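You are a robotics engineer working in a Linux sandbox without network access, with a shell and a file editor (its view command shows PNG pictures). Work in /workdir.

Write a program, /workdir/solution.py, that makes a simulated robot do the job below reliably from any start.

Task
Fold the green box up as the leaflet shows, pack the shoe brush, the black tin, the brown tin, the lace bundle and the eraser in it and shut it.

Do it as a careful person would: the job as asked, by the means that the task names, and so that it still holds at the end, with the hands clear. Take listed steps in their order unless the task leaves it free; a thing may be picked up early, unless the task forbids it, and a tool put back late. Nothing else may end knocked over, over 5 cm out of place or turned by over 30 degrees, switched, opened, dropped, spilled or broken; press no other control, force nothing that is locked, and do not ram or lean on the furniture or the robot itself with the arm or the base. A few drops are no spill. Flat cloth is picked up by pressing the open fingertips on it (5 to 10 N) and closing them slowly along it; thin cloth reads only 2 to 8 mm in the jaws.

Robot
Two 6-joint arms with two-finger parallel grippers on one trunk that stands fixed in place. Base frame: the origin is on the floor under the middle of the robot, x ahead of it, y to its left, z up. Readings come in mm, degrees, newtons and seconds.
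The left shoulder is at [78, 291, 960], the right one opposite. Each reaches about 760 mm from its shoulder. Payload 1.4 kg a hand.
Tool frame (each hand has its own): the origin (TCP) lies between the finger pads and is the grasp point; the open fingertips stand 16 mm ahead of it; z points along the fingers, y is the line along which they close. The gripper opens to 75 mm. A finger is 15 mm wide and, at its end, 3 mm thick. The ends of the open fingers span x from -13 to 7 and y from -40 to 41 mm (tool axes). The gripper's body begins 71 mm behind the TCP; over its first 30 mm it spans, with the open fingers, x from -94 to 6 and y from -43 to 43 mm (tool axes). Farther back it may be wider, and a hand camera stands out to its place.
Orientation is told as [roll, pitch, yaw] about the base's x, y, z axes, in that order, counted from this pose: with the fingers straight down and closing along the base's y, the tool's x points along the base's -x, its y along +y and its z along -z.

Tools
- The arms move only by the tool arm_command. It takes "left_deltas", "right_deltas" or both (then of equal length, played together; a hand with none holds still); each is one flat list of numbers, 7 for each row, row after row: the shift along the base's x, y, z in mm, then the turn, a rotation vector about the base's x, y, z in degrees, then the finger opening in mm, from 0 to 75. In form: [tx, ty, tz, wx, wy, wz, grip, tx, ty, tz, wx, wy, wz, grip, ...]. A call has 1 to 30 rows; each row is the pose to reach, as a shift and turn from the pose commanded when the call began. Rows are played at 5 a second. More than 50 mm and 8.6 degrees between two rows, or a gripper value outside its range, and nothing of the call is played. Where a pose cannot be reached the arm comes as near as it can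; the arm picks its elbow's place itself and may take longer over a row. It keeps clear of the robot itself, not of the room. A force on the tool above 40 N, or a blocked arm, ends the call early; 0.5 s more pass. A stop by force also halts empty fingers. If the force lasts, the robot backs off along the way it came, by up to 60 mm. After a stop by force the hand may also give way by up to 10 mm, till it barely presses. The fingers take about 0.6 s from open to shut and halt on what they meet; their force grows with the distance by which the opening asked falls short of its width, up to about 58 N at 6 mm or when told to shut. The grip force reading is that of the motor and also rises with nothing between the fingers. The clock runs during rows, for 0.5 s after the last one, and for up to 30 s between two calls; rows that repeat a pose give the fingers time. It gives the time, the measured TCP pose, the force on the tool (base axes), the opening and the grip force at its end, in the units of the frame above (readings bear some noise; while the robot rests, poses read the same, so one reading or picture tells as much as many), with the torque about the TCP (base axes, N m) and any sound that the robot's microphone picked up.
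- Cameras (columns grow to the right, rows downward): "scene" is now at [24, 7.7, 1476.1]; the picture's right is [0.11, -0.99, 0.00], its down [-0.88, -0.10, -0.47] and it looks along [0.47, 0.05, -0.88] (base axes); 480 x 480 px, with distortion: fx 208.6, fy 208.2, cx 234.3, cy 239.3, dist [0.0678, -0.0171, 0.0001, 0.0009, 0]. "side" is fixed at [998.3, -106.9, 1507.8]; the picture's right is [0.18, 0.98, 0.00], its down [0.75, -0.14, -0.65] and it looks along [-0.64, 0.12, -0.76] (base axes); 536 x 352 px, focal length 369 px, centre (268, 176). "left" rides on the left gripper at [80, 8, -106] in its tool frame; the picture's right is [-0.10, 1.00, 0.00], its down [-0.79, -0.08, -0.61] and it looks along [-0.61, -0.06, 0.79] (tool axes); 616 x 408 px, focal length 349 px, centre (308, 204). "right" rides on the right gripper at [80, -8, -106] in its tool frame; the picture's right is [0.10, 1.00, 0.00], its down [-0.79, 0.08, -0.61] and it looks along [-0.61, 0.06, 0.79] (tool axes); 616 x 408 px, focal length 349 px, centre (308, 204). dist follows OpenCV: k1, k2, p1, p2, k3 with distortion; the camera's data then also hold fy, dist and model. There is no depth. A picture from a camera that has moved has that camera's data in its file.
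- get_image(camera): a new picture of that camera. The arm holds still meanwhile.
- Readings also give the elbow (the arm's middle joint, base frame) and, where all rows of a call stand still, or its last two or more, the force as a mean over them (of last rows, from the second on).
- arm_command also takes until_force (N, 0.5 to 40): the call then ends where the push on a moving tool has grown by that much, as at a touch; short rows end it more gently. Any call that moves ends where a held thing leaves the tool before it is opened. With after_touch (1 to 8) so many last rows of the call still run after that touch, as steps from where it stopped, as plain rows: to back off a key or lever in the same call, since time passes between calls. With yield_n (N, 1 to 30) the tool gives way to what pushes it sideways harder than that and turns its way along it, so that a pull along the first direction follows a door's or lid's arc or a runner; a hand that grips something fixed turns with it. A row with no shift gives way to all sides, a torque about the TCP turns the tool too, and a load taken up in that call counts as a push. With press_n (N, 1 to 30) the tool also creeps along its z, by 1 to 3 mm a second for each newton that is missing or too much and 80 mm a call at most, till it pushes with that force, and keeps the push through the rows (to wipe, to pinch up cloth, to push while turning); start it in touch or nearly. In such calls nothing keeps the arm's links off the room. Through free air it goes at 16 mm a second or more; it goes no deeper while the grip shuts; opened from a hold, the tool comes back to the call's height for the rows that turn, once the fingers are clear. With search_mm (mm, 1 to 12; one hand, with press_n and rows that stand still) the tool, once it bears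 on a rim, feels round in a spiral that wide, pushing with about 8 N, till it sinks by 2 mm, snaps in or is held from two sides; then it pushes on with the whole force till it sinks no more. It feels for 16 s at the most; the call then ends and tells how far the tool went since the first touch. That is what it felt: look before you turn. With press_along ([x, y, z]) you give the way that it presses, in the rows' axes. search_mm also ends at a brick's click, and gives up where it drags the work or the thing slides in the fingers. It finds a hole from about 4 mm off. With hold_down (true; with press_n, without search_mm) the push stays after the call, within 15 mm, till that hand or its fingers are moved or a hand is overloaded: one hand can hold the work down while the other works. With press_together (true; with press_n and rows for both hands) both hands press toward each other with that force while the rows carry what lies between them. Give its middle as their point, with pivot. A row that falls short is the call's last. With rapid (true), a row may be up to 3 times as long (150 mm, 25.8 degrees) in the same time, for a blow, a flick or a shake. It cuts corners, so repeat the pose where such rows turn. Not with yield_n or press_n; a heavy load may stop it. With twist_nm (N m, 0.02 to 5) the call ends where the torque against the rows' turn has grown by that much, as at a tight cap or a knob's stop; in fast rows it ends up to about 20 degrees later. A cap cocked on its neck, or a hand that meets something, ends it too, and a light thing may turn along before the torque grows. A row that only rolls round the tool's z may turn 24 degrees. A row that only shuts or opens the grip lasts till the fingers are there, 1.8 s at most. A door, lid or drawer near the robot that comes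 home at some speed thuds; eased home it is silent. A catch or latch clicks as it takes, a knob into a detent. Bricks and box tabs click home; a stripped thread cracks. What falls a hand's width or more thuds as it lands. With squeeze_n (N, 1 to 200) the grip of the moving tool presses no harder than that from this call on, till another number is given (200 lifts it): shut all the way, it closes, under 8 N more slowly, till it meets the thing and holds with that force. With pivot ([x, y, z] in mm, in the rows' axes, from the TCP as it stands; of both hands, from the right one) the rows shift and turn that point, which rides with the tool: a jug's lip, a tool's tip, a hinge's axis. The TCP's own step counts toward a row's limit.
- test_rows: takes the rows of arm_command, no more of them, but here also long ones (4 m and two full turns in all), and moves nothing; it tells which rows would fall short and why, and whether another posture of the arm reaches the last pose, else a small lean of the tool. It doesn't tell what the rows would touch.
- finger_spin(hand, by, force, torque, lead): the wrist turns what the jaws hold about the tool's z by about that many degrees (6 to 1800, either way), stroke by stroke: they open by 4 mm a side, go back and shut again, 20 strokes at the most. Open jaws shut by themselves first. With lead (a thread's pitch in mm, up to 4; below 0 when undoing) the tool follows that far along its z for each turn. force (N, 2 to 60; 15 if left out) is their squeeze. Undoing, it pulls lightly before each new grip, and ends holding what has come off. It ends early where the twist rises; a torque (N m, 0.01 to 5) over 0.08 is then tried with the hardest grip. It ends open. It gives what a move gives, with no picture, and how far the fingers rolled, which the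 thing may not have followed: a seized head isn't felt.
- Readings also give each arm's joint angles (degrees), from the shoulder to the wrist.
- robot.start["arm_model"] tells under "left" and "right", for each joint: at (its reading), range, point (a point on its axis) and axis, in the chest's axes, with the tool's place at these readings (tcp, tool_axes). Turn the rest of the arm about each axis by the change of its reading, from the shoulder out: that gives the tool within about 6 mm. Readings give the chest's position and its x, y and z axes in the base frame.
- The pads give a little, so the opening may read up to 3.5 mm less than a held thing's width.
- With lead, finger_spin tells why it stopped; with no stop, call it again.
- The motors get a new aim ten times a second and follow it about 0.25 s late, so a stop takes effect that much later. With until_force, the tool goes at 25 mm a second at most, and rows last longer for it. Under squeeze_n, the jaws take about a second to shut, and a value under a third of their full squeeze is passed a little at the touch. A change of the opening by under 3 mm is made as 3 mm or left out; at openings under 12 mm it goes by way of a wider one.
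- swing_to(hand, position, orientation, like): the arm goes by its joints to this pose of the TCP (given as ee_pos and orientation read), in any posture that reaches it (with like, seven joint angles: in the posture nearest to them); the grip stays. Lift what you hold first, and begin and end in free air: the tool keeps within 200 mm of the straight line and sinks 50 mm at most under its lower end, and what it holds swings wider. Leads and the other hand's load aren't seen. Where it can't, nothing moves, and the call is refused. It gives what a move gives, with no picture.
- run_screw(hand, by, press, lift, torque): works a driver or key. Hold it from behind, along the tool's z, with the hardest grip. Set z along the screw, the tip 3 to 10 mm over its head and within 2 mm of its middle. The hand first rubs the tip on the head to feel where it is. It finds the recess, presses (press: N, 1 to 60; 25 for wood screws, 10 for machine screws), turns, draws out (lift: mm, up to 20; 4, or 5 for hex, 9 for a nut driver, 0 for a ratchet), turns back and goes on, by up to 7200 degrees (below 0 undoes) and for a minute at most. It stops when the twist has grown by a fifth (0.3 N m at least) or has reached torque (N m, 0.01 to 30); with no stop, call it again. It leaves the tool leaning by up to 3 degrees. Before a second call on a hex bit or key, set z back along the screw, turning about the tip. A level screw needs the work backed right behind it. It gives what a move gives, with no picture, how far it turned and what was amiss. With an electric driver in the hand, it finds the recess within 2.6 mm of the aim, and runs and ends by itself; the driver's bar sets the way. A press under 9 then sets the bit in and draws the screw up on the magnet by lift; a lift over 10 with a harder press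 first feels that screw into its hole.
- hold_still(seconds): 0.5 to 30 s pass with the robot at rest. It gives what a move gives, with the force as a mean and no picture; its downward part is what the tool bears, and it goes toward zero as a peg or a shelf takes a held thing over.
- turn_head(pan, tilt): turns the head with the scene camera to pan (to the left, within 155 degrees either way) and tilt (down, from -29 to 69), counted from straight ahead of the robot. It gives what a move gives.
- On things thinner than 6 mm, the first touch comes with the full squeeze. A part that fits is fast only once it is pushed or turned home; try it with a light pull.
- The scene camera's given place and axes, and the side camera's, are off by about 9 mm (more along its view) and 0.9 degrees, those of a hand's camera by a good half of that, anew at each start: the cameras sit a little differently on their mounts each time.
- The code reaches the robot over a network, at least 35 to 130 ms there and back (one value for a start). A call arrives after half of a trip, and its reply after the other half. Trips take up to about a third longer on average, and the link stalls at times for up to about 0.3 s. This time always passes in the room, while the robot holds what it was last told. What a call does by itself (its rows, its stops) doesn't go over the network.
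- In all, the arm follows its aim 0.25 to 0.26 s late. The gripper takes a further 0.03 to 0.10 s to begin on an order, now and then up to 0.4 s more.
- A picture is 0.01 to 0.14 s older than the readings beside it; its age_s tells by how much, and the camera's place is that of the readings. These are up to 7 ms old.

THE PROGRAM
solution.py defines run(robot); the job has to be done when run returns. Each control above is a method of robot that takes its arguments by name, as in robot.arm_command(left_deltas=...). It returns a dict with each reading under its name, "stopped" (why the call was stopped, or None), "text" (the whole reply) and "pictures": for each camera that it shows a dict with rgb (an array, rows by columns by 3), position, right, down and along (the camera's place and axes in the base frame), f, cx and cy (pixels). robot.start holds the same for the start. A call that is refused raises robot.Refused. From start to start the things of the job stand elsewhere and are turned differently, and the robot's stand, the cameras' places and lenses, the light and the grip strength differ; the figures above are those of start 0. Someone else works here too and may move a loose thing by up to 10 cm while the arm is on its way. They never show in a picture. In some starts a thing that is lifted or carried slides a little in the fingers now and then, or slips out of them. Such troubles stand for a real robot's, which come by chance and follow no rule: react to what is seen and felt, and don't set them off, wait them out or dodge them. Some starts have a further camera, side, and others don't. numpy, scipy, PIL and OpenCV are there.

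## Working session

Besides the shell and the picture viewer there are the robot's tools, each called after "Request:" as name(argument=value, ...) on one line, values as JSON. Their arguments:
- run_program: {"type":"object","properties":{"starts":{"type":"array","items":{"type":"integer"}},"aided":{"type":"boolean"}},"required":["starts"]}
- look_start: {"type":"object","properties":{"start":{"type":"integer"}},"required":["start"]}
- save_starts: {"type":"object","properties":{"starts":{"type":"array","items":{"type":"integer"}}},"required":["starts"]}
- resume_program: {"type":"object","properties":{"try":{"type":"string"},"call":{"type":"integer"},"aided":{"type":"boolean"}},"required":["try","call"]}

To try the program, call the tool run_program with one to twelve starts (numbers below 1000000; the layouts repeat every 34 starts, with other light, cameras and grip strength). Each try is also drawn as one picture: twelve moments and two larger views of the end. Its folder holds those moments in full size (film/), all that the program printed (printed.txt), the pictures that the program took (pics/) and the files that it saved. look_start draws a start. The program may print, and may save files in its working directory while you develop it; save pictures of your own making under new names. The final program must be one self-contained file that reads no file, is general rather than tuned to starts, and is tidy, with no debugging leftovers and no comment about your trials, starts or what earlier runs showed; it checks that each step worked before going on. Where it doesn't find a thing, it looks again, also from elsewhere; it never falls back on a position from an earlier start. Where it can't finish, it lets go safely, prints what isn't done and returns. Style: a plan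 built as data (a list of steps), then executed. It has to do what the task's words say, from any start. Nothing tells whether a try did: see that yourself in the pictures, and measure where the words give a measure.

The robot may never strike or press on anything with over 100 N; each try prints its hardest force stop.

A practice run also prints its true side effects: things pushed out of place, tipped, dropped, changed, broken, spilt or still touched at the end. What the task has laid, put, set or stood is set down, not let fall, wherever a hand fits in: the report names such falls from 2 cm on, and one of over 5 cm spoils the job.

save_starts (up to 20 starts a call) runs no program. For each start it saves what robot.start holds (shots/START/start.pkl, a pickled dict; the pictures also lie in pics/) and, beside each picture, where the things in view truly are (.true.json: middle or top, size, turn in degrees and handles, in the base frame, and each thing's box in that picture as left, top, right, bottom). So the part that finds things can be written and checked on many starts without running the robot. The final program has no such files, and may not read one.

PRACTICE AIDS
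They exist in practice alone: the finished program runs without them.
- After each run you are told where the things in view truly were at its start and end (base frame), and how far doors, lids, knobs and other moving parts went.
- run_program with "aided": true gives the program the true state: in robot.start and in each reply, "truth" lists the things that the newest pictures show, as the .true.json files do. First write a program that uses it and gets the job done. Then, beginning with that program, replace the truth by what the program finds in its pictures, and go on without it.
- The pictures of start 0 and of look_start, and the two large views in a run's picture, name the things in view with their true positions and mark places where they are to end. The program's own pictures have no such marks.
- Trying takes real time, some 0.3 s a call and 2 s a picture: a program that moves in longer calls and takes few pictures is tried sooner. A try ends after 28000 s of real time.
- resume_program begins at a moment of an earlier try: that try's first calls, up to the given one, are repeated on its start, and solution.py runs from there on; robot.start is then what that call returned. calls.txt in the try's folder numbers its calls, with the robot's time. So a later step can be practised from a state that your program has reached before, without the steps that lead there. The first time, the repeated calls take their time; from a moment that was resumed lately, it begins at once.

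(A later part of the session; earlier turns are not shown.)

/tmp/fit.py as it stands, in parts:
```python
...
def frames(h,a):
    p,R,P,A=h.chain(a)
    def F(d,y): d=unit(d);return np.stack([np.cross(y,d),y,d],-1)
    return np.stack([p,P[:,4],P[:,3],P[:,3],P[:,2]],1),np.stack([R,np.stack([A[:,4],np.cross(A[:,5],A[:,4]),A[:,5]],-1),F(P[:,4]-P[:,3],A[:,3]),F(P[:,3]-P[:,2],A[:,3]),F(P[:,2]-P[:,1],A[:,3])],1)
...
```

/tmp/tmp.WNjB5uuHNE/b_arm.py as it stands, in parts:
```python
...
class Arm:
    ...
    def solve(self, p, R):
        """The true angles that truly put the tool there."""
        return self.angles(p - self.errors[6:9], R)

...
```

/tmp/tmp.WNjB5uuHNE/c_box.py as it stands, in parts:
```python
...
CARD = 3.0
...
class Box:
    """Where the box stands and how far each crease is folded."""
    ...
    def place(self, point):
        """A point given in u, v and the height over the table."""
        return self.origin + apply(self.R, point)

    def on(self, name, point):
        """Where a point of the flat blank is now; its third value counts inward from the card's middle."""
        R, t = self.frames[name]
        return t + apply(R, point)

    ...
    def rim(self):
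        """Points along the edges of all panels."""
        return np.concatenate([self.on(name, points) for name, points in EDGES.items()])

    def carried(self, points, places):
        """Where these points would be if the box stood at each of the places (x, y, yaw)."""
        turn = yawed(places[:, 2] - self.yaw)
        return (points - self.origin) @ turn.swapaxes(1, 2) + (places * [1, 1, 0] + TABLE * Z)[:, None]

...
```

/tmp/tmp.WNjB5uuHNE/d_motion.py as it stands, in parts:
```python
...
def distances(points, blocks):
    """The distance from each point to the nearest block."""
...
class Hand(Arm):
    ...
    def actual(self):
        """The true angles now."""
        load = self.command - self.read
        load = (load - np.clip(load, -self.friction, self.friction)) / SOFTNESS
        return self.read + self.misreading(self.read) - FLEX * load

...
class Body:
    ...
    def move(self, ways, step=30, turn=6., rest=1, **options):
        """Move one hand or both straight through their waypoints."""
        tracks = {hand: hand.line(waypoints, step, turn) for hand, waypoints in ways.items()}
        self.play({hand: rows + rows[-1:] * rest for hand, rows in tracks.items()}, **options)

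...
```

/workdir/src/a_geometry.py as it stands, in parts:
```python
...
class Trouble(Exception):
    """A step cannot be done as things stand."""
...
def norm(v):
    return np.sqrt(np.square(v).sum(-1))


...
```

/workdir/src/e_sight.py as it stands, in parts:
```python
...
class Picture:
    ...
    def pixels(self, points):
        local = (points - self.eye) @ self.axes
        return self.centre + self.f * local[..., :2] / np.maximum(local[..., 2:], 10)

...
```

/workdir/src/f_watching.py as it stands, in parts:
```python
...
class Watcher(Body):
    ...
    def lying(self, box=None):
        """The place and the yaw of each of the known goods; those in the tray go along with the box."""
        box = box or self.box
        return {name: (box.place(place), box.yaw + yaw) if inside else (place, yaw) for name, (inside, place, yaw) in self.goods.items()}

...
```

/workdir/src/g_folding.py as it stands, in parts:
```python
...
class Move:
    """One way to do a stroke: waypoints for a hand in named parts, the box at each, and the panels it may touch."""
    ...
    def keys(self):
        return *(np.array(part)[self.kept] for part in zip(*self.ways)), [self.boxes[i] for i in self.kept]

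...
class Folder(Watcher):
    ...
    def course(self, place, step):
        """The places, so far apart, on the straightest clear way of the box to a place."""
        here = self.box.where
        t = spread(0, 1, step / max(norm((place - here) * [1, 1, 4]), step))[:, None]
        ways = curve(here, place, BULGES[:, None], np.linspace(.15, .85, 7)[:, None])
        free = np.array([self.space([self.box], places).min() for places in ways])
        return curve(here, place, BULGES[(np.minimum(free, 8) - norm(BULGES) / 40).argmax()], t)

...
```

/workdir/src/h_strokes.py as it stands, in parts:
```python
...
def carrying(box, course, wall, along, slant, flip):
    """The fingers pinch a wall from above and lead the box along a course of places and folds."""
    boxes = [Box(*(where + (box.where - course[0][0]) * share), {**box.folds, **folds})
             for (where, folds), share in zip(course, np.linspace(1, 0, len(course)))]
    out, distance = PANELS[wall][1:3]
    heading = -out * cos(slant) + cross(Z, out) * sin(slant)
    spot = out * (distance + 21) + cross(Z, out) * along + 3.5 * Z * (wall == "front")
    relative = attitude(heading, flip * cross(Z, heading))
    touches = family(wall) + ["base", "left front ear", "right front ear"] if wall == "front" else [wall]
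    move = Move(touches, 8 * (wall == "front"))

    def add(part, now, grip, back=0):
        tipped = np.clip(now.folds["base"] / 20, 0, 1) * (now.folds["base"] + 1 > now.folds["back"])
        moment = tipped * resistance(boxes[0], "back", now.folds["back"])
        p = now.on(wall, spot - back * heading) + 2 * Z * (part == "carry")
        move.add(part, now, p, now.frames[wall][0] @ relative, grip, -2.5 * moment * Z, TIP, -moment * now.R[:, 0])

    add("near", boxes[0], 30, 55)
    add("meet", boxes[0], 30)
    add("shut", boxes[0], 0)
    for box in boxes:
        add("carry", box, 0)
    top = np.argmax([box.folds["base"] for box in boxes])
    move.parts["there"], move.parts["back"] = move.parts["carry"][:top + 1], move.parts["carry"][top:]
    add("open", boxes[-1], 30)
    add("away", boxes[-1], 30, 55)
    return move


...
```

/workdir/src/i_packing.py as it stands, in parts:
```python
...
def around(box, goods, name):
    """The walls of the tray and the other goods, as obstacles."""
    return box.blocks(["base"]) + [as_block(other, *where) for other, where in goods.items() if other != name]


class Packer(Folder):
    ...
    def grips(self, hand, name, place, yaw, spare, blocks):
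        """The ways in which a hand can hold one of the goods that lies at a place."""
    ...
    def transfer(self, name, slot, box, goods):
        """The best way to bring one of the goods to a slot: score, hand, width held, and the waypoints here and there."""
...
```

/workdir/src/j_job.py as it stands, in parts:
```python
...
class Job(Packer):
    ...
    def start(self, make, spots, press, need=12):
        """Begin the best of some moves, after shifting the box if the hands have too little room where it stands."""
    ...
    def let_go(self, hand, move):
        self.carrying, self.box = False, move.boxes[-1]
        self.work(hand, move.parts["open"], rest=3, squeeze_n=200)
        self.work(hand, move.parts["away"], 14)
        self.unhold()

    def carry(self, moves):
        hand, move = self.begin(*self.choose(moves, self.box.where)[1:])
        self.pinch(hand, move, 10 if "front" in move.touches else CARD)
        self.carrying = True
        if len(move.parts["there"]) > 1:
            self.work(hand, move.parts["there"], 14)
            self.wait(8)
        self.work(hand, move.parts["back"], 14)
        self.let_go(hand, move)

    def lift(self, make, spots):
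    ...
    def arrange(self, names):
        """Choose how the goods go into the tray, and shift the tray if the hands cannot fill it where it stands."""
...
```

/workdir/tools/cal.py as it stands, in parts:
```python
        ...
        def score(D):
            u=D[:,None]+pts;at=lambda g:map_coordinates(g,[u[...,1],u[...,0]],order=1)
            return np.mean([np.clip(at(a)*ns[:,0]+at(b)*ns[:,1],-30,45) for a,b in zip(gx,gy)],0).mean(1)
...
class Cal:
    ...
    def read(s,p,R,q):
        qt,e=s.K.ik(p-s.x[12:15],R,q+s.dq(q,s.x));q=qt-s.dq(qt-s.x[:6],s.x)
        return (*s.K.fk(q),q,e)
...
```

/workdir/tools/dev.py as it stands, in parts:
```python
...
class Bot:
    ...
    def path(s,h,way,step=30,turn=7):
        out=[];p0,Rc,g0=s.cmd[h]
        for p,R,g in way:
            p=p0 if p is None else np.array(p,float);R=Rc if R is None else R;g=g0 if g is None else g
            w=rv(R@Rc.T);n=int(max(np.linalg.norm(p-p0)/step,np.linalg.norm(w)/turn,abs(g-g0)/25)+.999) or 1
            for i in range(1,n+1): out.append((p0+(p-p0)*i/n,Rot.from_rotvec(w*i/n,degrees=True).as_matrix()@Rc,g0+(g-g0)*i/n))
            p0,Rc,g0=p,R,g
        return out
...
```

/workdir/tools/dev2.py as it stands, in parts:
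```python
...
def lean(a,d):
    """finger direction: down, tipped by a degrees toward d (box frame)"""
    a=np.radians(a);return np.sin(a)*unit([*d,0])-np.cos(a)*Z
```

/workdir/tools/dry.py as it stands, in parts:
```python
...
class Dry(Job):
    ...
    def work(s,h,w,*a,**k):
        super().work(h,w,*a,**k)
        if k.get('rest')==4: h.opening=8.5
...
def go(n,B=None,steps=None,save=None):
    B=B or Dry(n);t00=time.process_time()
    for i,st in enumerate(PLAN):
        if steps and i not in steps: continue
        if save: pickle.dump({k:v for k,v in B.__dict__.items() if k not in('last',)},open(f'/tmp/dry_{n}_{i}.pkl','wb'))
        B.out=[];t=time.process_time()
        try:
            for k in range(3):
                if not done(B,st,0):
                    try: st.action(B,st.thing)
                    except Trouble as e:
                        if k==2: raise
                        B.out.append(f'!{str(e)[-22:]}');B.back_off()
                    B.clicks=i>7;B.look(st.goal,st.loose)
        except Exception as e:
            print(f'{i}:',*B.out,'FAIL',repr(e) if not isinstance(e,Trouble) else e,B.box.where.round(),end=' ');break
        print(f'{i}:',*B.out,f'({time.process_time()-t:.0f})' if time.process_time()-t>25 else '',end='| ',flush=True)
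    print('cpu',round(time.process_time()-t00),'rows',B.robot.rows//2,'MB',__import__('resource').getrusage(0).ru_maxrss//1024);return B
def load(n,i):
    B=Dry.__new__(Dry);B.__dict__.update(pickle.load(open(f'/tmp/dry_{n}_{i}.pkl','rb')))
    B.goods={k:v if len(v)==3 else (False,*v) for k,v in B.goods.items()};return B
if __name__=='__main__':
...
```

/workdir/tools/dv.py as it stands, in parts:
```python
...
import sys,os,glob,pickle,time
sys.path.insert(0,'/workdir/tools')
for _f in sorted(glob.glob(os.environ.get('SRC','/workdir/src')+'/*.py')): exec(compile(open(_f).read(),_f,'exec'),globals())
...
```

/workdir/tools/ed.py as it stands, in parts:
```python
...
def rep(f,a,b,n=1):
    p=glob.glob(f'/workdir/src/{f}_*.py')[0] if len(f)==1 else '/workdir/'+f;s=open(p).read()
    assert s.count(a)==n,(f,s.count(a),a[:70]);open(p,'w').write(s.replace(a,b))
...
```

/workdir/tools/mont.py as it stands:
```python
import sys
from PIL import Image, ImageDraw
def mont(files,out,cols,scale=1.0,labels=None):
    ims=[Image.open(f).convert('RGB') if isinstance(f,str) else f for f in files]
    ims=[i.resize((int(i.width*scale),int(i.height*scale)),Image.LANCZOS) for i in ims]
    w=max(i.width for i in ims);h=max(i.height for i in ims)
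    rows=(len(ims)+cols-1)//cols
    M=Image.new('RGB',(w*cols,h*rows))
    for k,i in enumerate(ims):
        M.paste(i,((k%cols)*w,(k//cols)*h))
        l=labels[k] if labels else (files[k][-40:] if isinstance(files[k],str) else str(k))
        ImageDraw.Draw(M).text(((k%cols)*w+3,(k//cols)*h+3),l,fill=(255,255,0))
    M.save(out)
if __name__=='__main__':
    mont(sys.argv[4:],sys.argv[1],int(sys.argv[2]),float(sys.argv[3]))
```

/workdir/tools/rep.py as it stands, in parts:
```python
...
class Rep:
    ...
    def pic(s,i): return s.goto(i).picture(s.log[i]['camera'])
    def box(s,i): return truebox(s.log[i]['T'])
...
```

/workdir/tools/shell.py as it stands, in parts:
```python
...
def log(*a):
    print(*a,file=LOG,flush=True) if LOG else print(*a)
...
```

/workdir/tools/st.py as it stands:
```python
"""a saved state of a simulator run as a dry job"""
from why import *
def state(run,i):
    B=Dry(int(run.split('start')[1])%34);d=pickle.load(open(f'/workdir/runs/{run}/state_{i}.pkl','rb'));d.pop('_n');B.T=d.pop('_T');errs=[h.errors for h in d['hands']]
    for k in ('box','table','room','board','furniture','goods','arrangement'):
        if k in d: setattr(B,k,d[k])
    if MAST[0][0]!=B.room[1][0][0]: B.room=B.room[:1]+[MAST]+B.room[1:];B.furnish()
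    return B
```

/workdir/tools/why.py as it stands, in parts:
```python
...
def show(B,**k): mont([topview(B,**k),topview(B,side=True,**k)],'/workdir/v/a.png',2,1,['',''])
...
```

View /workdir/v/a.png

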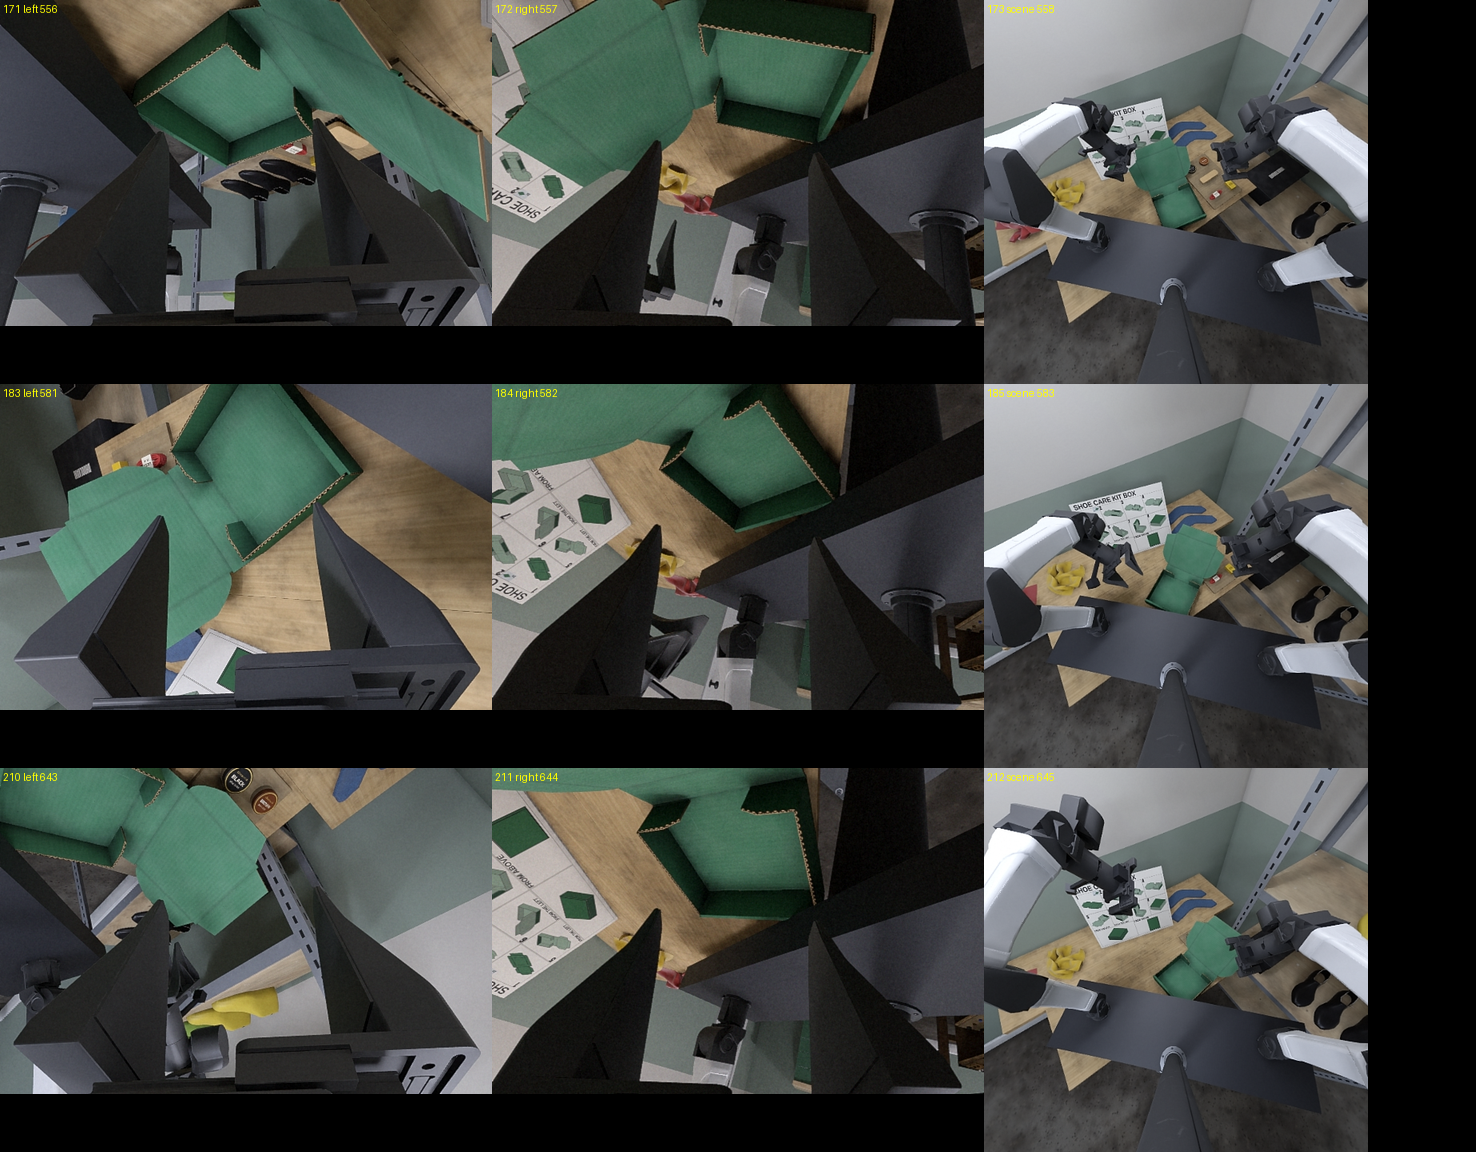

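```bash
cd /workdir; cat > tools/t.py <<'E'
from rep import *
R=Rep('082_start5')
ims=[];L=[]
for i in (172,184,211,229):
    P=R.pic(i);im=np.uint8(255*(P.rgb/255)**.5).copy()
    t=R.box(i);b=R.B.box
    for blk,col in ((BEAM,(255,0,0)),(COLUMN,(255,255,0))):
        m,A,h=blk;C=np.array(list(itertools.product((-1,1),repeat=3)))
        for a,c in itertools.combinations(C,2):
            if (a!=c).sum()==1:
                pts=m+np.linspace(a,c,120)*h;pts=pts[(pts-P.eye)@P.axes[:,2]>40]
                for q in P.pixels(pts): cv2.circle(im,tuple(np.int32(np.clip(q,-999,1999))),1,col,-1)
    ims.append(Image.fromarray(im));L.append(f"{i} {R.log[i]['camera']} {R.log[i]['call']}");print(t.where,t.rim()[t.rim()[:,0].argmin()].round(),P.eye.round())
mont(ims,'/workdir/v/a.png',2,1.2,L)
print(R.start['chest position'])
E
./py tools/t.py
```

```text
[285.  38. -57.] [153.  73. 794.] [ 422. -214. 1069.]
[ 270.   58. -105.] [155. -16. 794.] [ 389. -247. 1066.]
[ 267.   16. -127.] [132. -10. 794.] [ 361. -274. 1026.]
[ 276.   46. -124.] [143.  13. 794.] [ 425. -280. 1072.]
[0.1, 0.1, 960.1]
```

View /workdir/v/a.png

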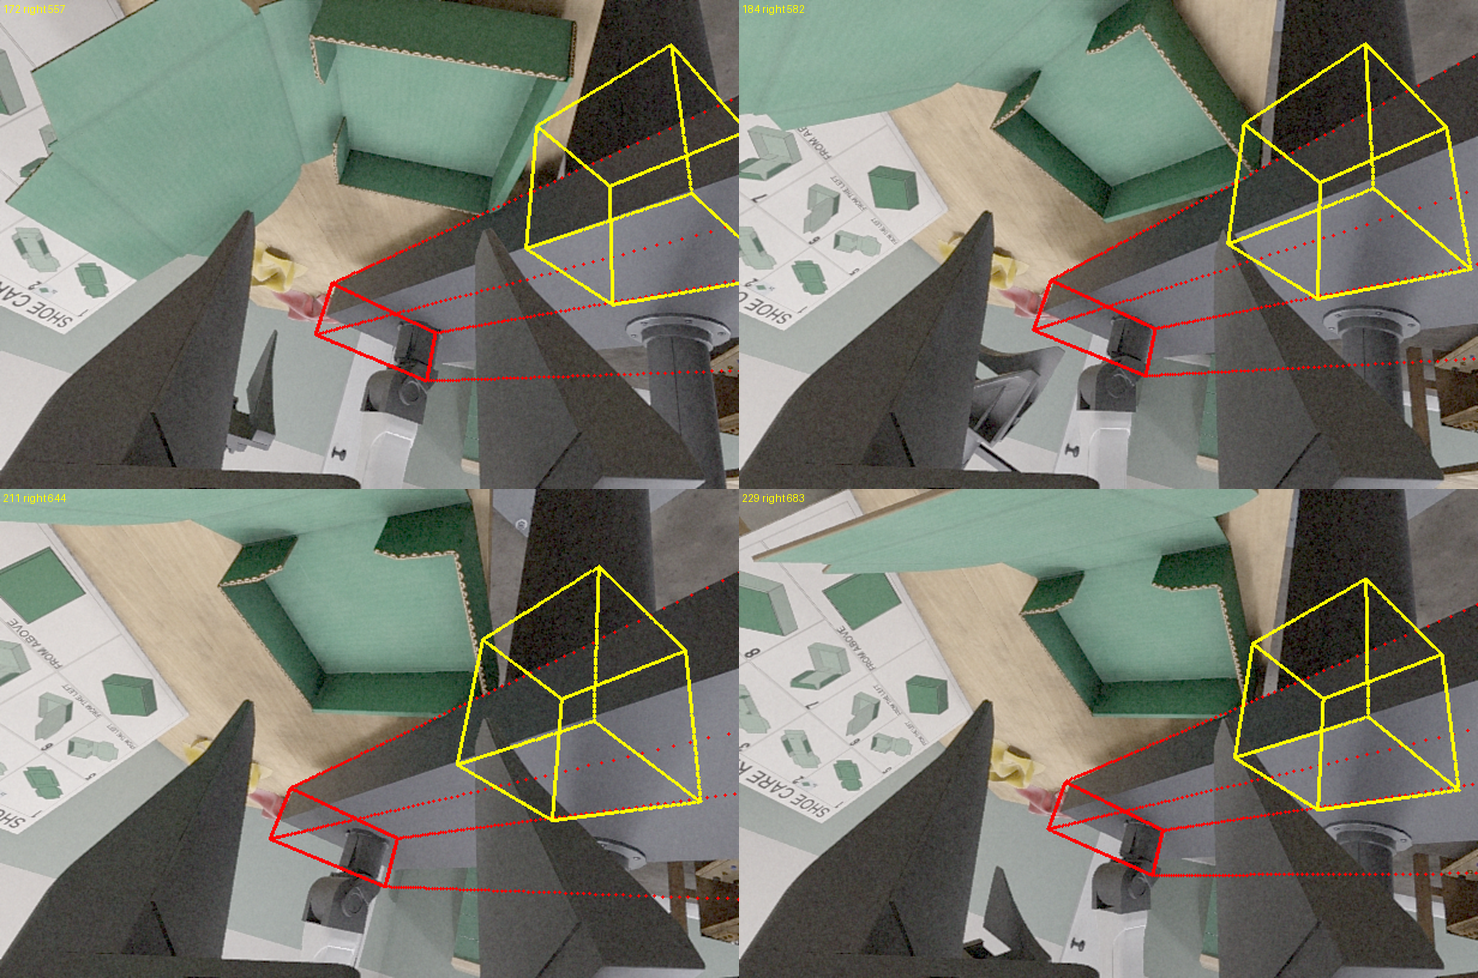

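```bash
cd /workdir; grep '^#4[3-5][0-9]\|^#49[0-9]\|^#50[0-7]' runs/082_start8/detail.txt | cut -c1-190 | awk 'NR<40'; cat > tools/t.py <<'E'
from rep import *
for n in (452,507):
    was,tr,text,now=pickle.load(open(f'runs/082_start8/stop_{n}.pkl','rb'))
    print([l for l in text.split('\n') if 'force' in l or 'joint' in l])
E
./py tools/t.py; grep -c . runs/082_start*/log.txt | tr '\n' ' '; grep -h '!.*stopped' runs/082_start*/log.txt | cut -c1-120
```

```text
#430 l lag [ 0.8 -6.   0.1] F [  0.   0. -15.] dev [-0.2  3.9  0.9  7.   6.3  1.6] g0.0/44 |
#432 r lag [ 2.2  1.7 -3.3] F [-0.   0.9 -7. ] dev [ 0.6  2.8  2.3 -0.2 -0.2  0.3] g57.3/0 | l lag [ 0.9 -5.9  0.1] F [  0.   -0.6 -15. ] dev [-0.5  3.6  0.9  6.1  7.   1.6] g0.0/44 |
#433 r lag [ 2.4  3.2 -7.6] F [-0.   0.  -7.1] dev [ 0.5  3.3  2.5 -1.  -1.1  0.2] g57.6/0 | l lag [ 1.1 -5.9  0. ] F [  0.  -0. -15.] dev [-0.5  3.7  0.9  7.2  6.9  1.8] g0.0/44 |
#434 r lag [ 2.5  2.7 -1.2] F [ 0.   0.5 -2. ] dev [ 0.2  0.1  0.4 -0.2  0.5  0.1] g57.6/0 | l lag [ 1.  -6.   0.1] F [ -0.   -0.4 -15. ] dev [-0.5  3.6  0.8  6.7  7.   1.7] g0.0/44 |
#435 r lag [  2.5   4.3 -12. ] F [-0.  -0.9 -7.1] dev [ 0.3  4.   2.2 -1.4 -1.8 -0. ] g57.6/0 | l lag [ 1.1 -5.8  0. ] F [  0.    0.7 -15. ] dev [-0.5  3.8  1.1  8.   6.9  1.9] g0.0/44 |
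#436 r lag [ 2.4  2.9 -0.7] F [ 0.   0.5 -2. ] dev [ 0.2  0.3 -0.   0.4  0.7  0.1] g57.6/0 | l lag [ 1.1 -5.4 -0.2] F [ -0.   -0.4 -15. ] dev [-0.4  3.6  0.6  7.2  6.9  1.9] g0.0/43 |
#437 r lag [ 2.7  5.  -9.3] F [-0.  -0.9 -7.1] dev [ 0.2  3.8  1.9 -0.8 -1.4 -0. ] g57.6/0 | l lag [ 1.1 -5.6  0. ] F [  0.    0.7 -15. ] dev [-0.5  3.8  1.1  8.1  6.8  2.1] g0.0/44 |
#438 r lag [ 2.2  3.  -1.1] F [ 0.   0.5 -2. ] dev [0.1 0.2 0.2 0.1 0.8 0.2] g57.6/0 | l lag [ 1.1 -5.5 -0. ] F [ -0.   -0.4 -15. ] dev [-0.5  3.5  0.7  7.2  7.   1.8] g0.0/44 |
#439 r lag [ 2.8  6.6 -6.5] F [-0.  -1.9 -6.9] dev [ 0.   3.5  1.5 -0.4 -1.9 -0.2] g57.6/0 | l lag [ 1.1 -5.4 -0.2] F [  0.    1.3 -15. ] dev [-0.5  3.9  1.1  9.4  6.8  2.1] g0.0/44 |
#440 r lag [1.9 0.9 1.4] F [ 0.   0.5 -2. ] dev [-0.1 -0.1  0.1  0.5  0.6 -0.1] g57.6/0 | l lag [ 1.  -4.7 -0.2] F [ -0.   -0.4 -15. ] dev [-0.5  3.5  0.8  7.2  7.1  1.7] g0.0/44 |
#441 r lag [ 3.   6.7 -2.3] F [-0.  -2.8 -6.7] dev [-0.3  2.8  1.4 -0.3 -2.5 -0.4] g57.6/0 | l lag [ 0.9 -4.9 -0.3] F [ -0.    1.9 -15. ] dev [-0.5  4.   1.5  9.7  6.8  2.2] g0.0/44 |
#442 r lag [ 3.2 10.1 -0.5] F [-0.  -3.6 -6.3] dev [-0.3  2.4  1.2 -0.1 -2.8 -0.4] g48.6/0 | l lag [ 0.8 -4.7 -0.4] F [  0.    2.5 -15. ] dev [-0.6  4.   1.8 10.4  6.9  2.3] g0.0/44 |
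#444 r lag [ 1.7  0.8 -3.5] F [ 0.   0.  -0.3] dev [ 0.1  1.   0.1 -1.4 -0.1 -0.1] g10.2/3 | l lag [ 0.4 -3.7  0.3] F [  0.   0. -15.] dev [-0.4  3.6  1.7  6.3  6.6  1.4] g0.0/43 |
#445 r lag [ 0.9  0.9 -1.8] F [0. 0. 0.] dev [-0.1  0.3  0.  -0.8  0.4 -0.2] g8.1/57 | l lag [ 0.4 -3.7  0.2] F [  0.   0. -15.] dev [-0.4  3.6  1.7  6.2  6.6  1.4] g0.0/43 |
#446 l lag [-2.3 -1.8  1. ] F [0. 0. 0.] dev [-0.3 -0.3 -0.2 -1.  -1.  -0. ] g0.0/44 |
#447 l lag [-2.8 -4.7  8.1] F [0. 0. 0.] dev [-0.2  2.2 -4.1  3.7 -0.9  0.5] g0.0/44 |
#448 l lag [-0.8 -0.9  1.7] F [0. 0. 0.] dev [-0.2  0.6 -0.1  0.   0.   0.1] g0.0/43 |
#449 r lag [ 0.9  1.2 -1.9] F [0. 0. 0.] dev [-0.1  0.3  0.1 -0.8  0.4 -0.2] g8.1/57 |
#450 l lag [-0.9 -1.2 -4.5] F [  0.   0. -24.] dev [-0.1  7.6  3.5 -7.7  3.   1.1] g0.0/43 |
#451 r lag [ 0.  -0.5 -1.7] F [0. 0. 0.] dev [-0.   0.2  0.1 -0.7 -0.3 -0.2] g20.1/0 |
#452 r lag [0. 0. 0.] F [0. 0. 0.] dev [0. 0. 0. 0. 0. 0.] g8.4/57 |
#453 r lag [-0.1 -1.2 -0.2] F [0. 0. 0.] dev [-0.1  0.   0.  -0.  -0.2 -0.1] g26.4/0 |
#454 r lag [ 0.1 -1.7 -1.4] F [0. 0. 0.] dev [-0.3 -0.3 -0.5  0.2  0.1 -0.2] g26.4/0 |
#455 l lag [-2.6  5.2  0.7] F [0. 0. 0.] dev [ 0.  -0.1 -0.3  0.8 -0.4  0. ] g0.0/0 |
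#456 l lag [-4.4  1.1  4. ] F [0. 0. 0.] dev [ 0.1 -0.6 -1.   1.4 -0.5 -0.5] g0.0/0 |
#457 l lag [-3.   2.   4.2] F [0. 0. 0.] dev [-0.5 -0.4 -0.6  2.3  0.2 -0.2] g75.0/0 |
#458 l lag [ 2.9 -3.9 -0. ] F [0. 0. 0.] dev [-0.2 -0.1  0.  -0.5 -0.  -0.6] g75.0/0 |
#459 r lag [ 3.1 -2.2  2.9] F [0. 0. 0.] dev [-0.3  0.1 -0.7  0.9  0.4 -0.5] g75.0/0 |
#490 r lag [ -4.4   6.9 -10.7] F [ 0.  -3.6 -6.3] dev [-0.3  2.4  2.2 -0.4 -4.4 -0.4] g49.8/1 | l lag [ 1.6 -6.3  1. ] F [ -0.    2.5 -15. ] dev [-0.3  3.4  1.2  4.   2.6 -1. ] g0.0/44 |
#491 r lag [-5.9  3.5 -9.6] F [ 0.   0.2 -1.3] dev [ 0.2  1.4  1.1 -0.2 -0.1 -0.3] g46.8/0 | l lag [ 1.1 -5.   1.2] F [ -0.   -0.1 -15. ] dev [-0.4  2.9  0.4  2.   2.3 -0.4] g0.0/43 |
#492 r lag [-4.8  4.8 -9.1] F [ 0.  -3.6 -6.3] dev [-0.6  2.3  2.   0.  -4.3 -0.9] g48.0/6 | l lag [ 1.5 -6.3  1.1] F [ -0.    2.5 -15. ] dev [-0.3  3.4  1.2  4.   2.6 -1. ] g0.0/44 |
#493 r lag [-6.   3.3 -9.3] F [ 0.   0.2 -1.3] dev [ 0.1  1.4  1.  -0.1 -0.2 -0. ] g46.8/0 | l lag [ 1.6 -5.4  1.1] F [ -0.   -0.1 -15. ] dev [-0.3  2.9  0.4  1.9  2.3 -0.4] g0.0/44 |
#494 r lag [-5.2  4.8 -8.7] F [ 0.  -3.6 -6.3] dev [-0.4  1.9  2.6 -0.6 -5.  -0.7] g47.7/5 | l lag [ 0.9 -6.5  1.3] F [ -0.    2.5 -15. ] dev [-0.4  3.3  1.2  4.1  2.6 -1.2] g0.0/44 |
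#495 r lag [-6.   3.4 -8.5] F [ 0.   0.2 -1.3] dev [ 0.2  1.2  1.3 -0.4 -0.2  0. ] g46.8/0 | l lag [ 1.5 -5.1  1.2] F [ -0.   -0.1 -15. ] dev [-0.3  2.9  0.2  2.5  2.3 -0.3] g0.0/44 |
#496 r lag [-4.9  4.1 -7.7] F [ 0.  -3.6 -6.3] dev [-0.4  2.   2.1 -0.  -4.9 -0.8] g47.7/5 | l lag [ 1.7 -6.4  1.5] F [ -0.    2.5 -15. ] dev [-0.3  3.3  1.   4.7  2.6 -1.1] g0.0/44 |
#497 r lag [-5.1  4.3 -6.6] F [ 0.   0.2 -1.3] dev [0.2 1.3 0.6 0.4 0.2 0.1] g46.8/0 | l lag [ 1.6 -4.9  1.2] F [ -0.   -0.1 -15. ] dev [-0.2  2.9  0.4  2.1  2.2 -0.2] g0.0/44 |
#498 r lag [-4.2  5.7 -3.4] F [ 0.  -3.6 -6.3] dev [-0.6  1.4  2.2  0.2 -4.  -0.8] g47.4/3 | l lag [ 2.  -6.9  1.5] F [ -0.    2.5 -15. ] dev [-0.2  3.3  1.1  4.2  2.5 -1. ] g0.0/44 |
#499 r lag [-0.2  0.9 -2.7] F [ 0.   0.  -0.3] dev [-0.1  0.7  0.4 -1.2  0.3 -0.2] g9.9/2 | l lag [ 1.7 -5.5  1.5] F [  0.   0. -15.] dev [-0.2  2.9  0.3  2.3  2.1 -0.4] g0.0/43 |
#500 r lag [-0.3  1.  -2. ] F [0. 0. 0.] dev [-0.1  0.1  0.5 -1.   0.3 -0.1] g8.1/50 | l lag [ 1.7 -5.5  1.5] F [  0.   0. -15.] dev [-0.2  2.9  0.3  2.3  2.1 -0.4] g0.0/44 |
['left_force: [1.0, -0.4, 0.2]', 'left_mean force: [0.66, -0.09, 26.56]', 'left_grip_force: 0.0', 'left_joint angles: [18.2, 45.6, 0.0, 80.1, 59.5, 78.8, -12.0]', 'right_force: [-0.6, -0.5, 2.0]', 'right_mean force: [0.66, 0.16, 1.39]', 'right_grip_force: 57.1', 'right_joint angles: [49.9, 36.7, 0.0, 104.7, 13.8, 83.0, -8.9]', "left joints allow a turn about the tool's z of: [110.0, -130.0]", "right joints allow a turn about the tool's z of: [130.0, -110.0]", 'stopped in row 1 (left hand): the force on the tool passed its limit at 40 N (the readings are from after the stop); the commanded pose is now the measured one']
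['left_force: [0.9, 0.1, 0.8]', 'left_mean force: [0.91, 1.05, 27.73]', 'left_grip_force: 0.0', 'left_joint angles: [15.4, 44.8, 0.0, 83.3, 58.6, 79.0, 14.1]', 'right_force: [-0.9, 1.3, 0.4]', 'right_mean force: [0.02, -0.56, -0.66]', 'right_grip_force: 57.4', 'right_joint angles: [50.9, 41.9, 0.0, 95.0, 18.0, 83.9, -8.4]', "left joints allow a turn about the tool's z of: [100.0, -50.0]", "right joints allow a turn about the tool's z of: [130.0, -110.0]", 'stopped in row 1 (left hand): the force on the tool passed its limit at 40 N (the readings are from after the stop); the commanded pose is now the measured one']
runs/082_start0/log.txt:175 runs/082_start10/log.txt:109 runs/082_start12/log.txt:112 runs/082_start14/log.txt:175 runs/082_start17/log.txt:156 runs/082_start2/log.txt:104 runs/082_start20/log.txt:212 runs/082_start24/log.txt:233 runs/082_start29/log.txt:88 runs/082_start5/log.txt:102 runs/082_start7/log.txt:201 runs/082_start8/log.txt:159    ! 99 ['stopped (left hand): the force on the tool passed its limit at 40 N (the readings are from after the stop); th
   ! 153 ['stopped in row 4 (left hand): the force on the tool passed its limit at 40 N (the readings are from after the
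   ! 441 ['stopped in row 6 (right hand): the arm was blocked; the commanded pose is now the measured one']
   ! 763 ['stopped (left hand): the force on the tool passed its limit at 40 N (the readings are from after the stop); t
   ! 896 ['stopped in row 4 (left hand): the force on the tool passed its limit at 42 N (the readings are from after the
   ! 925 ['stopped in row 8 (left hand): the force on the tool passed its limit at 45 N (the readings are from after the
   ! 968 ['stopped in row 8 (left hand): the force on the tool passed its limit at 43 N (the readings are from after the
   ! 944 ['stopped in row 4 (left hand): the force on the tool passed its limit at 41 N (the readings are from after the
   ! 452 ['stopped in row 1 (left hand): the force on the tool passed its limit at 40 N (the readings are from after the
   ! 507 ['stopped in row 1 (left hand): the force on the tool passed its limit at 40 N (the readings are from after the
   ! 849 ["stopped in row 22 (left hand): the arm was blocked (arm near the robot's body); the commanded pose is now the
   ! 882 ['stopped in row 4 (right hand): the arm was blocked (hand on something outside); the commanded pose is now the
   ! 883 ['stopped in row 6 (right hand): the arm was blocked (hand on something outside); the commanded pose is now the
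   ! 884 ['stopped in row 6 (right hand): the arm was blocked (hand on something outside); the commanded pose is now the
   ! 885 ['stopped in row 6 (right hand): the arm was blocked (hand on something outside); the commanded pose is now the
```

```bash
cd /workdir; cat src/b_arm.py
```

```text
# ---------------------------------------------------------------- the arms

SOFTNESS = np.array([.716, .716, .716, 5.2, 5.2, 5.2])   # a joint's give, degrees per N m
FLEX = np.array([.05, .05, .03, .3, .3, .1])             # give that the motors do not read
PLAY = np.array([0, 0, 0, .15, .15, .3])
TIP = np.array([0, 0, 16.])
# Balls that cover the hand (x, y, z, radius); a finger's y counts from its pad.
FINGER_BALLS = np.array([[0, 1, 11, 6], [-3, 2, 0, 9], [-4, 4, -15, 11], [-23, 3, -15, 10], [-3, 10, -35, 12],
                         [-48, 5, -35, 12], [-3, 17, -57, 12], [-45, 16, -57, 15], [-85, 17, -57, 13]], float)
BODY_BALLS = np.array([[-12, 24, -86, 16], [-12, -24, -86, 16], [-78, 20, -86, 18], [-78, -20, -86, 18],
                       [-44, 0, -120, 29], [-44, 0, -155, 31], [83, 0, -121, 16], [55, 0, -118, 9], [22, 0, -118, 9]], float)
RADII = np.r_[np.repeat(FINGER_BALLS[:, 3], 2), BODY_BALLS[:, 3], 29, 31, 31, 48, 41, 36, 44, 55, 66, 40, 40, 40]


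def hand_balls(p, R, grip):
    grip = np.broadcast_to(grip, p.shape[:-1])[..., None, None]
    sides = np.tile([[1, 1, 1], [1, -1, 1]], (len(FINGER_BALLS), 1))
    fingers = (np.repeat(FINGER_BALLS[:, :3], 2, 0) + grip / 2 * Y) * sides
    return p[..., None, :] + np.concatenate([fingers, BODY_BALLS[:, :3] + 0 * grip], -2) @ np.swapaxes(R, -1, -2)


def finger_rim():
    """Points along the edges of one finger whose pad lies at y = 0."""
    edges = [[(6.5, 2.3, 16), (6.5, 6, -2), (6.5, 13, -25), (6.5, 25, -52)], [(6.5, 0, 16), (6.5, 0, -52)],
             [(-6, 2.3, 16), (-64, 6, -42), (-94, 25, -52)], [(-6, 0, 16), (-64, 0, -42), (-94, 0, -52)]]
    return np.concatenate([np.linspace(a, b, int(norm(np.subtract(b, a)) / 1.5)) for e in edges for a, b in zip(e, e[1:])])


RIM = finger_rim()


def fingers(grip):
    return np.r_[RIM + grip / 2 * Y, (RIM + grip / 2 * Y) * [1, -1, 1]]


def lowest(R, points):
    """The middle of those points of the tool that would touch a table first."""
    height = points @ R[2]
    return points[height < height.min() + .3].mean(0)


PRESSES = np.array([leaning(lean, toward, roll) for lean in (0, 15, 28, 40, 52)
                    for toward in range(0, 360, 30 if lean else 360) for roll in range(0, 360, 30)])
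PRESS_TIPS = np.array([lowest(R, fingers(0)) for R in PRESSES])


def tool_pose(reply, name):
    turn = Rotation.from_euler("xyz", reply[name + "_orientation"], degrees=True)
    return np.array(reply[name + "_ee_pos"]), turn.as_matrix() * [-1, 1, -1]


def camera_pose(data):
    return np.array(data["position"], float), rot(rotvec(np.array([data["right"], data["down"], data["along"]]).T))


class Arm:
    """Kinematics of one arm in the angles azimuth, shoulder, elbow, wrist pitch, wrist swing and roll.

    The motors' readings differ from the true angles; `errors` holds the joints' offsets (0:6), the shift of
    the arm's foot (6:9), of its camera (9:12), the camera's turn (12:15), and extra flex and play (15:27).
    """

    def __init__(self, name, start):
        model, used = start["arm_model"][name], [0, 1, 3, 4, 5, 6]
        origin, axes = np.array(start["chest position"]), np.array(start["chest axes"])
        point, axis = np.array(model["point"])[used] @ axes + origin, np.array(model["axis"])[used] @ axes
        tcp, R = model["tcp"] @ axes + origin, rot(rotvec((model["tool_axes"] @ axes).T))
        wrist = point[5] + R[:, 2] * dot(point[4] - point[5], R[:, 2])
        self.name = name
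        self.foot = np.r_[point[0, :2], point[1, 2]]
        self.lengths = norm(np.diff([self.foot, *point[1:4], wrist], axis=0))
        self.wrist = (wrist - tcp) @ R
        now = self.angles(tcp, R)
        sign = np.sign(dot(self.chain(now)[3], axis))[:, None]
        spans = np.array(model["range"])[used] - np.array(model["at"])[used, None]
        self.low, self.high = np.sort(now[:, None] + sign * spans).T
        self.errors = np.zeros(27)
        (p, R), (eye, view) = tool_pose(start, name), camera_pose(start["pictures"][name])
        self.mount = (eye - p) @ R, R.T @ view

    def chain(self, a):
        """The tool's place and axes, and a point and the axis of each joint."""
        o = np.zeros_like(a[..., 0])
        out, across = np.stack([cos(a[..., 0]), sin(a[..., 0]), o], -1), np.stack([-sin(a[..., 0]), cos(a[..., 0]), o], -1)
        points, pitch = [self.foot + 0 * out, self.foot + self.lengths[0] * out], o
        for i in (1, 2, 3):
            pitch = pitch + a[..., i]
            link = cos(pitch)[..., None] * out - sin(pitch)[..., None] * Z
            points.append(points[-1] + self.lengths[i] * link)
        swing = sin(pitch)[..., None] * out + cos(pitch)[..., None] * Z
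        z = cos(a[..., 4:5]) * link + sin(a[..., 4:5]) * across
        side = cos(a[..., 4:5]) * across - sin(a[..., 4:5]) * link
        c, s = cos(a[..., 5:]), sin(a[..., 5:])
        R = np.stack([s * side - c * swing, c * side + s * swing, z], -1)
        return (points[4] - R @ self.wrist, R, np.stack(points + points[-1:], -2),
                np.stack([Z + 0 * out, across, across, across, swing, z], -2))

    def angles(self, p, R):
        """The angles for a pose of the tool, NaN where it is too far."""
        w, z = p + R @ self.wrist - self.foot, R[..., 2]
        azimuth = atan2(w[..., 1], w[..., 0])
        o = np.zeros_like(azimuth)
        out, across = np.stack([cos(azimuth), sin(azimuth), o], -1), np.stack([-sin(azimuth), cos(azimuth), o], -1)
        swing, pitch = np.degrees(np.arcsin(np.clip(dot(z, across), -1, 1))), atan2(-z[..., 2], dot(z, out))
        offset, upper, fore, link = self.lengths
        r, down = dot(w, out) - offset - link * cos(pitch), -w[..., 2] - link * sin(pitch)
        bend = (r * r + down * down - upper ** 2 - fore ** 2) / (2 * upper * fore)
        elbow = np.degrees(np.arccos(np.where(abs(bend) < 1, bend, np.nan)))
        shoulder = atan2(down, r) - atan2(fore * sin(elbow), upper + fore * cos(elbow))
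        along = cos(pitch)[..., None] * out - sin(pitch)[..., None] * Z
        side = cos(swing)[..., None] * across - sin(swing)[..., None] * along
        roll = atan2(dot(R[..., 1], cross(along, across)), dot(R[..., 1], side))
        return np.stack([azimuth, shoulder, elbow, wrap(pitch - shoulder - elbow), swing, roll], -1)

    def torques(self, a, wrench):
        """The joint torques with which the tool exerts a force and a moment about the TCP."""
        p, _, points, axes = self.chain(a)
        return dot(axes, cross((p[..., None, :] - points) / 1000, wrench[..., None, :3]) + wrench[..., None, 3:])

    def weight(self, a):
        """The torques of the arm's own weight."""
        p, R, points, axes = self.chain(a)
        masses = [(1.5, 1, points[..., 1:3, :].mean(-2)), (1., 2, points[..., 2:4, :].mean(-2)),
                  (.9, 3, points[..., 4, :]), (.7, 5, p + R @ np.array([-40, 0, -100.]))]
        return sum(dot(axes, cross(c[..., None, :] - points, -.0098 * m * Z)) * (np.arange(6) <= last)
                   for m, last, c in masses)

    def misreading(self, a, errors=None, weight=None):
        """The true angles less those that are read."""
        e, t = self.errors if errors is None else errors, self.weight(a) if weight is None else weight
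        return e[:6] + (FLEX + e[15:21]) * t + (PLAY + e[21:]) * np.tanh(10 * t)

    def solve(self, p, R):
        """The true angles that truly put the tool there."""
        return self.angles(p - self.errors[6:9], R)

    def pose(self, a):
        p, R = self.chain(a)[:2]
        return p + self.errors[6:9], R

    def camera(self, read, errors, weight=None):
        """The true place and axes of the hand's camera at these readings."""
        p, R = self.chain(read + self.misreading(read, errors, weight))[:2]
        return p + errors[6:9] + R @ (self.mount[0] + errors[9:12]), R @ rot(errors[12:15]) @ self.mount[1]

    def aim(self, a, torques=0):
        """The angles to command for true angles while the joints push with these torques."""
        return a - self.misreading(a) + (SOFTNESS + FLEX) * torques

    def room(self, a):
        """Degrees left to the nearest end of a joint, or to the stretched elbow."""
        left = np.minimum(np.minimum(a - self.low, self.high - a).min(-1), a[..., 2] - 15)
        return np.nan_to_num(left, nan=-99)

    def slack(self, a, aim):
        """How many mm farther the command could lie off the arm before the arm counts as blocked."""
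        return np.minimum(140 - norm(self.chain(aim)[0] - self.chain(a - self.misreading(a))[0]),
                          6 * (14.4 - abs(aim - a + self.misreading(a)).max(-1)))

    def aimed_balls(self, aim, grip):
        """The balls as the robot reckons them for a command, when it keeps clear of itself."""
        return self.balls(aim, grip) - self.errors[6:9]

    def balls(self, a, grip):
        """The middles of the balls that cover the hand and the arm; RADII go with them."""
        p, R, points, axes = self.chain(a)
        shoulder, elbow, fore, wrist = (points[..., i, :] for i in (1, 2, 3, 4))
        link, swing = unit(wrist - fore), axes[..., 4, :]
        bow = cross(axes[..., 3, :], unit(elbow - fore))
        links = [wrist + 38 * swing, wrist + 73 * swing + 3 * link, wrist + 70 * swing - 22 * link, fore + 8 * link,
                 *(fore + (elbow - fore) * t + bow * b for t, b in ((.1, 15), (.3, 25), (.5, 30), (.7, 32), (.95, 25))),
                 *(elbow + (shoulder - elbow) * t for t in (.25, .5, .75))]
        return np.concatenate([hand_balls(p, R, grip), np.stack(links, -2)], -2) + self.errors[6:9]
```

```bash
cd /workdir; cat > /tmp/e.py <<'E'
import sys;sys.path.insert(0,'/workdir/tools')
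from ed import *
rep('h','''        p = now.on(wall, spot - back * heading) + 2 * Z * (part == "carry")
        move.add(part, now, p, now.frames[wall][0] @ relative, grip, -2.5 * moment * Z, TIP, -moment * now.R[:, 0])
''','''        p, press = now.on(wall, spot - back * heading) + 2 * Z * (part == "carry" and not low), 3 * (part == "carry" and low)
        move.add(part, now, p, now.frames[wall][0] @ relative, grip, -(2.5 * moment + press) * Z, TIP, -moment * now.R[:, 0])
''')
rep('h','''    move = Move(touches, 8 * (wall == "front"))
''','''    move = Move(touches, 8 * (wall == "front"))
    low = not course[0][1] and distances(box.carried(box.rim(), np.array([now.where for now in boxes])), [BEAM]).min() < 15
''')
rep('h','''    """The fingers pinch a wall from above and lead the box along a course of places and folds."""
''','''    """The fingers pinch a wall from above and lead the box along a course of places and folds; under the beam they hold it low."""
''')
rep('j','''        self.work(hand, move.parts["back"], 14)
        self.let_go(hand, move)
''','''        self.work(hand, move.parts["back"], 14, rest=2)
        if norm(hand.lag()) > 20:
            reached = cdist(hand.solve(*move.keys[:2]), [hand.actual()]).argmin()
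            self.box = Box(*move.keys[4][reached].where, move.boxes[-1].folds)
            raise Trouble("the box is caught on something")
        self.let_go(hand, move)
''')
s=open('/workdir/tools/dry.py').read().replace("B.clicks=i>7;B.look","B.clicks=i>7;B.felt=dict(tabs=i>7,box=i>19);B.look").replace("    B.goods={k:v","    B.__dict__.setdefault('felt',dict(tabs=i>8,box=False));B.goods={k:v")
open('/workdir/tools/dry.py','w').write(s)
E
./py /tmp/e.py; grep -n 'def carried' -A5 src/c_box.py; cat > tools/t.py <<'E'
from st import *
B=state('082_start8',19);n='eraser';print(B.box.where,B.box.folds['back'],B.box.folds['lid'],B.arrangement[n]);g=B.lying();print({k:(v[1].round(),round(v[2])) for k,v in B.goods.items()})
bl=around(B.box,g,n);slot=B.arrangement[n]
for h in B.hands:
    here=B.grips(h,n,*g[n],18,bl);there=B.grips(h,n,B.box.place((*slot[:2],CARD)),B.box.yaw+slot[2],9,bl)
    for G in (here,there): print(h.name,len(G.score),[(round(G.score[i]),G.width[i],G.offset[i],G.lean[i],G.tilt[i]) for i in np.argsort(-G.score)[:5]])
B.out=[];t=time.time();B.arrange([n]);print(B.out,B.transfer(n,B.arrangement[n],B.box,B.lying())[0],time.time()-t)
show(B)
E
./py tools/t.py 2>&1 | sed 's/np.float64//g'
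```

```text
88:    def carried(self, points, places):
89-        """Where these points would be if the box stood at each of the places (x, y, yaw)."""
90-        turn = yawed(places[:, 2] - self.yaw)
91-        return (points - self.origin) @ turn.swapaxes(1, 2) + (places * [1, 1, 0] + TABLE * Z)[:, None]
92-
93-    def blocks(self, without=()):
[390.9 253.4  22.8] 36.13204440817424 29.98761620499329 [-65  52  90]
{'shoe brush': (array([ 16., -36.,   3.]), -1), 'black tin': (array([41., 25.,  3.]), 3), 'brown tin': (array([-17.,  34.,   3.]), 9), 'lace bundle': (array([-70., -19.,   3.]), -91), 'eraser': (array([535., 111., 749.]), 52)}
left 151 [(30, np.int64(50), (0.0), (14.0), (0.0)), (29, np.int64(30), (0.0), (0.0), (0.0)), (29, np.int64(30), (0.0), (21.0), (0.0)), (29, np.int64(50), (0.0), (21.0), (0.0)), (28, np.int64(30), (0.0), (-7.0), (0.0))]
left 0 []
right 59 [(27, np.int64(30), (0.0), (42.0), (0.0)), (26, np.int64(30), (0.0), (49.0), (0.0)), (26, np.int64(30), (-7.0), (35.0), (0.0)), (25, np.int64(30), (-7.0), (42.0), (0.0)), (24, np.int64(30), (-7.0), (49.0), (0.0))]
right 0 []
[] 0 7.582889795303345
```

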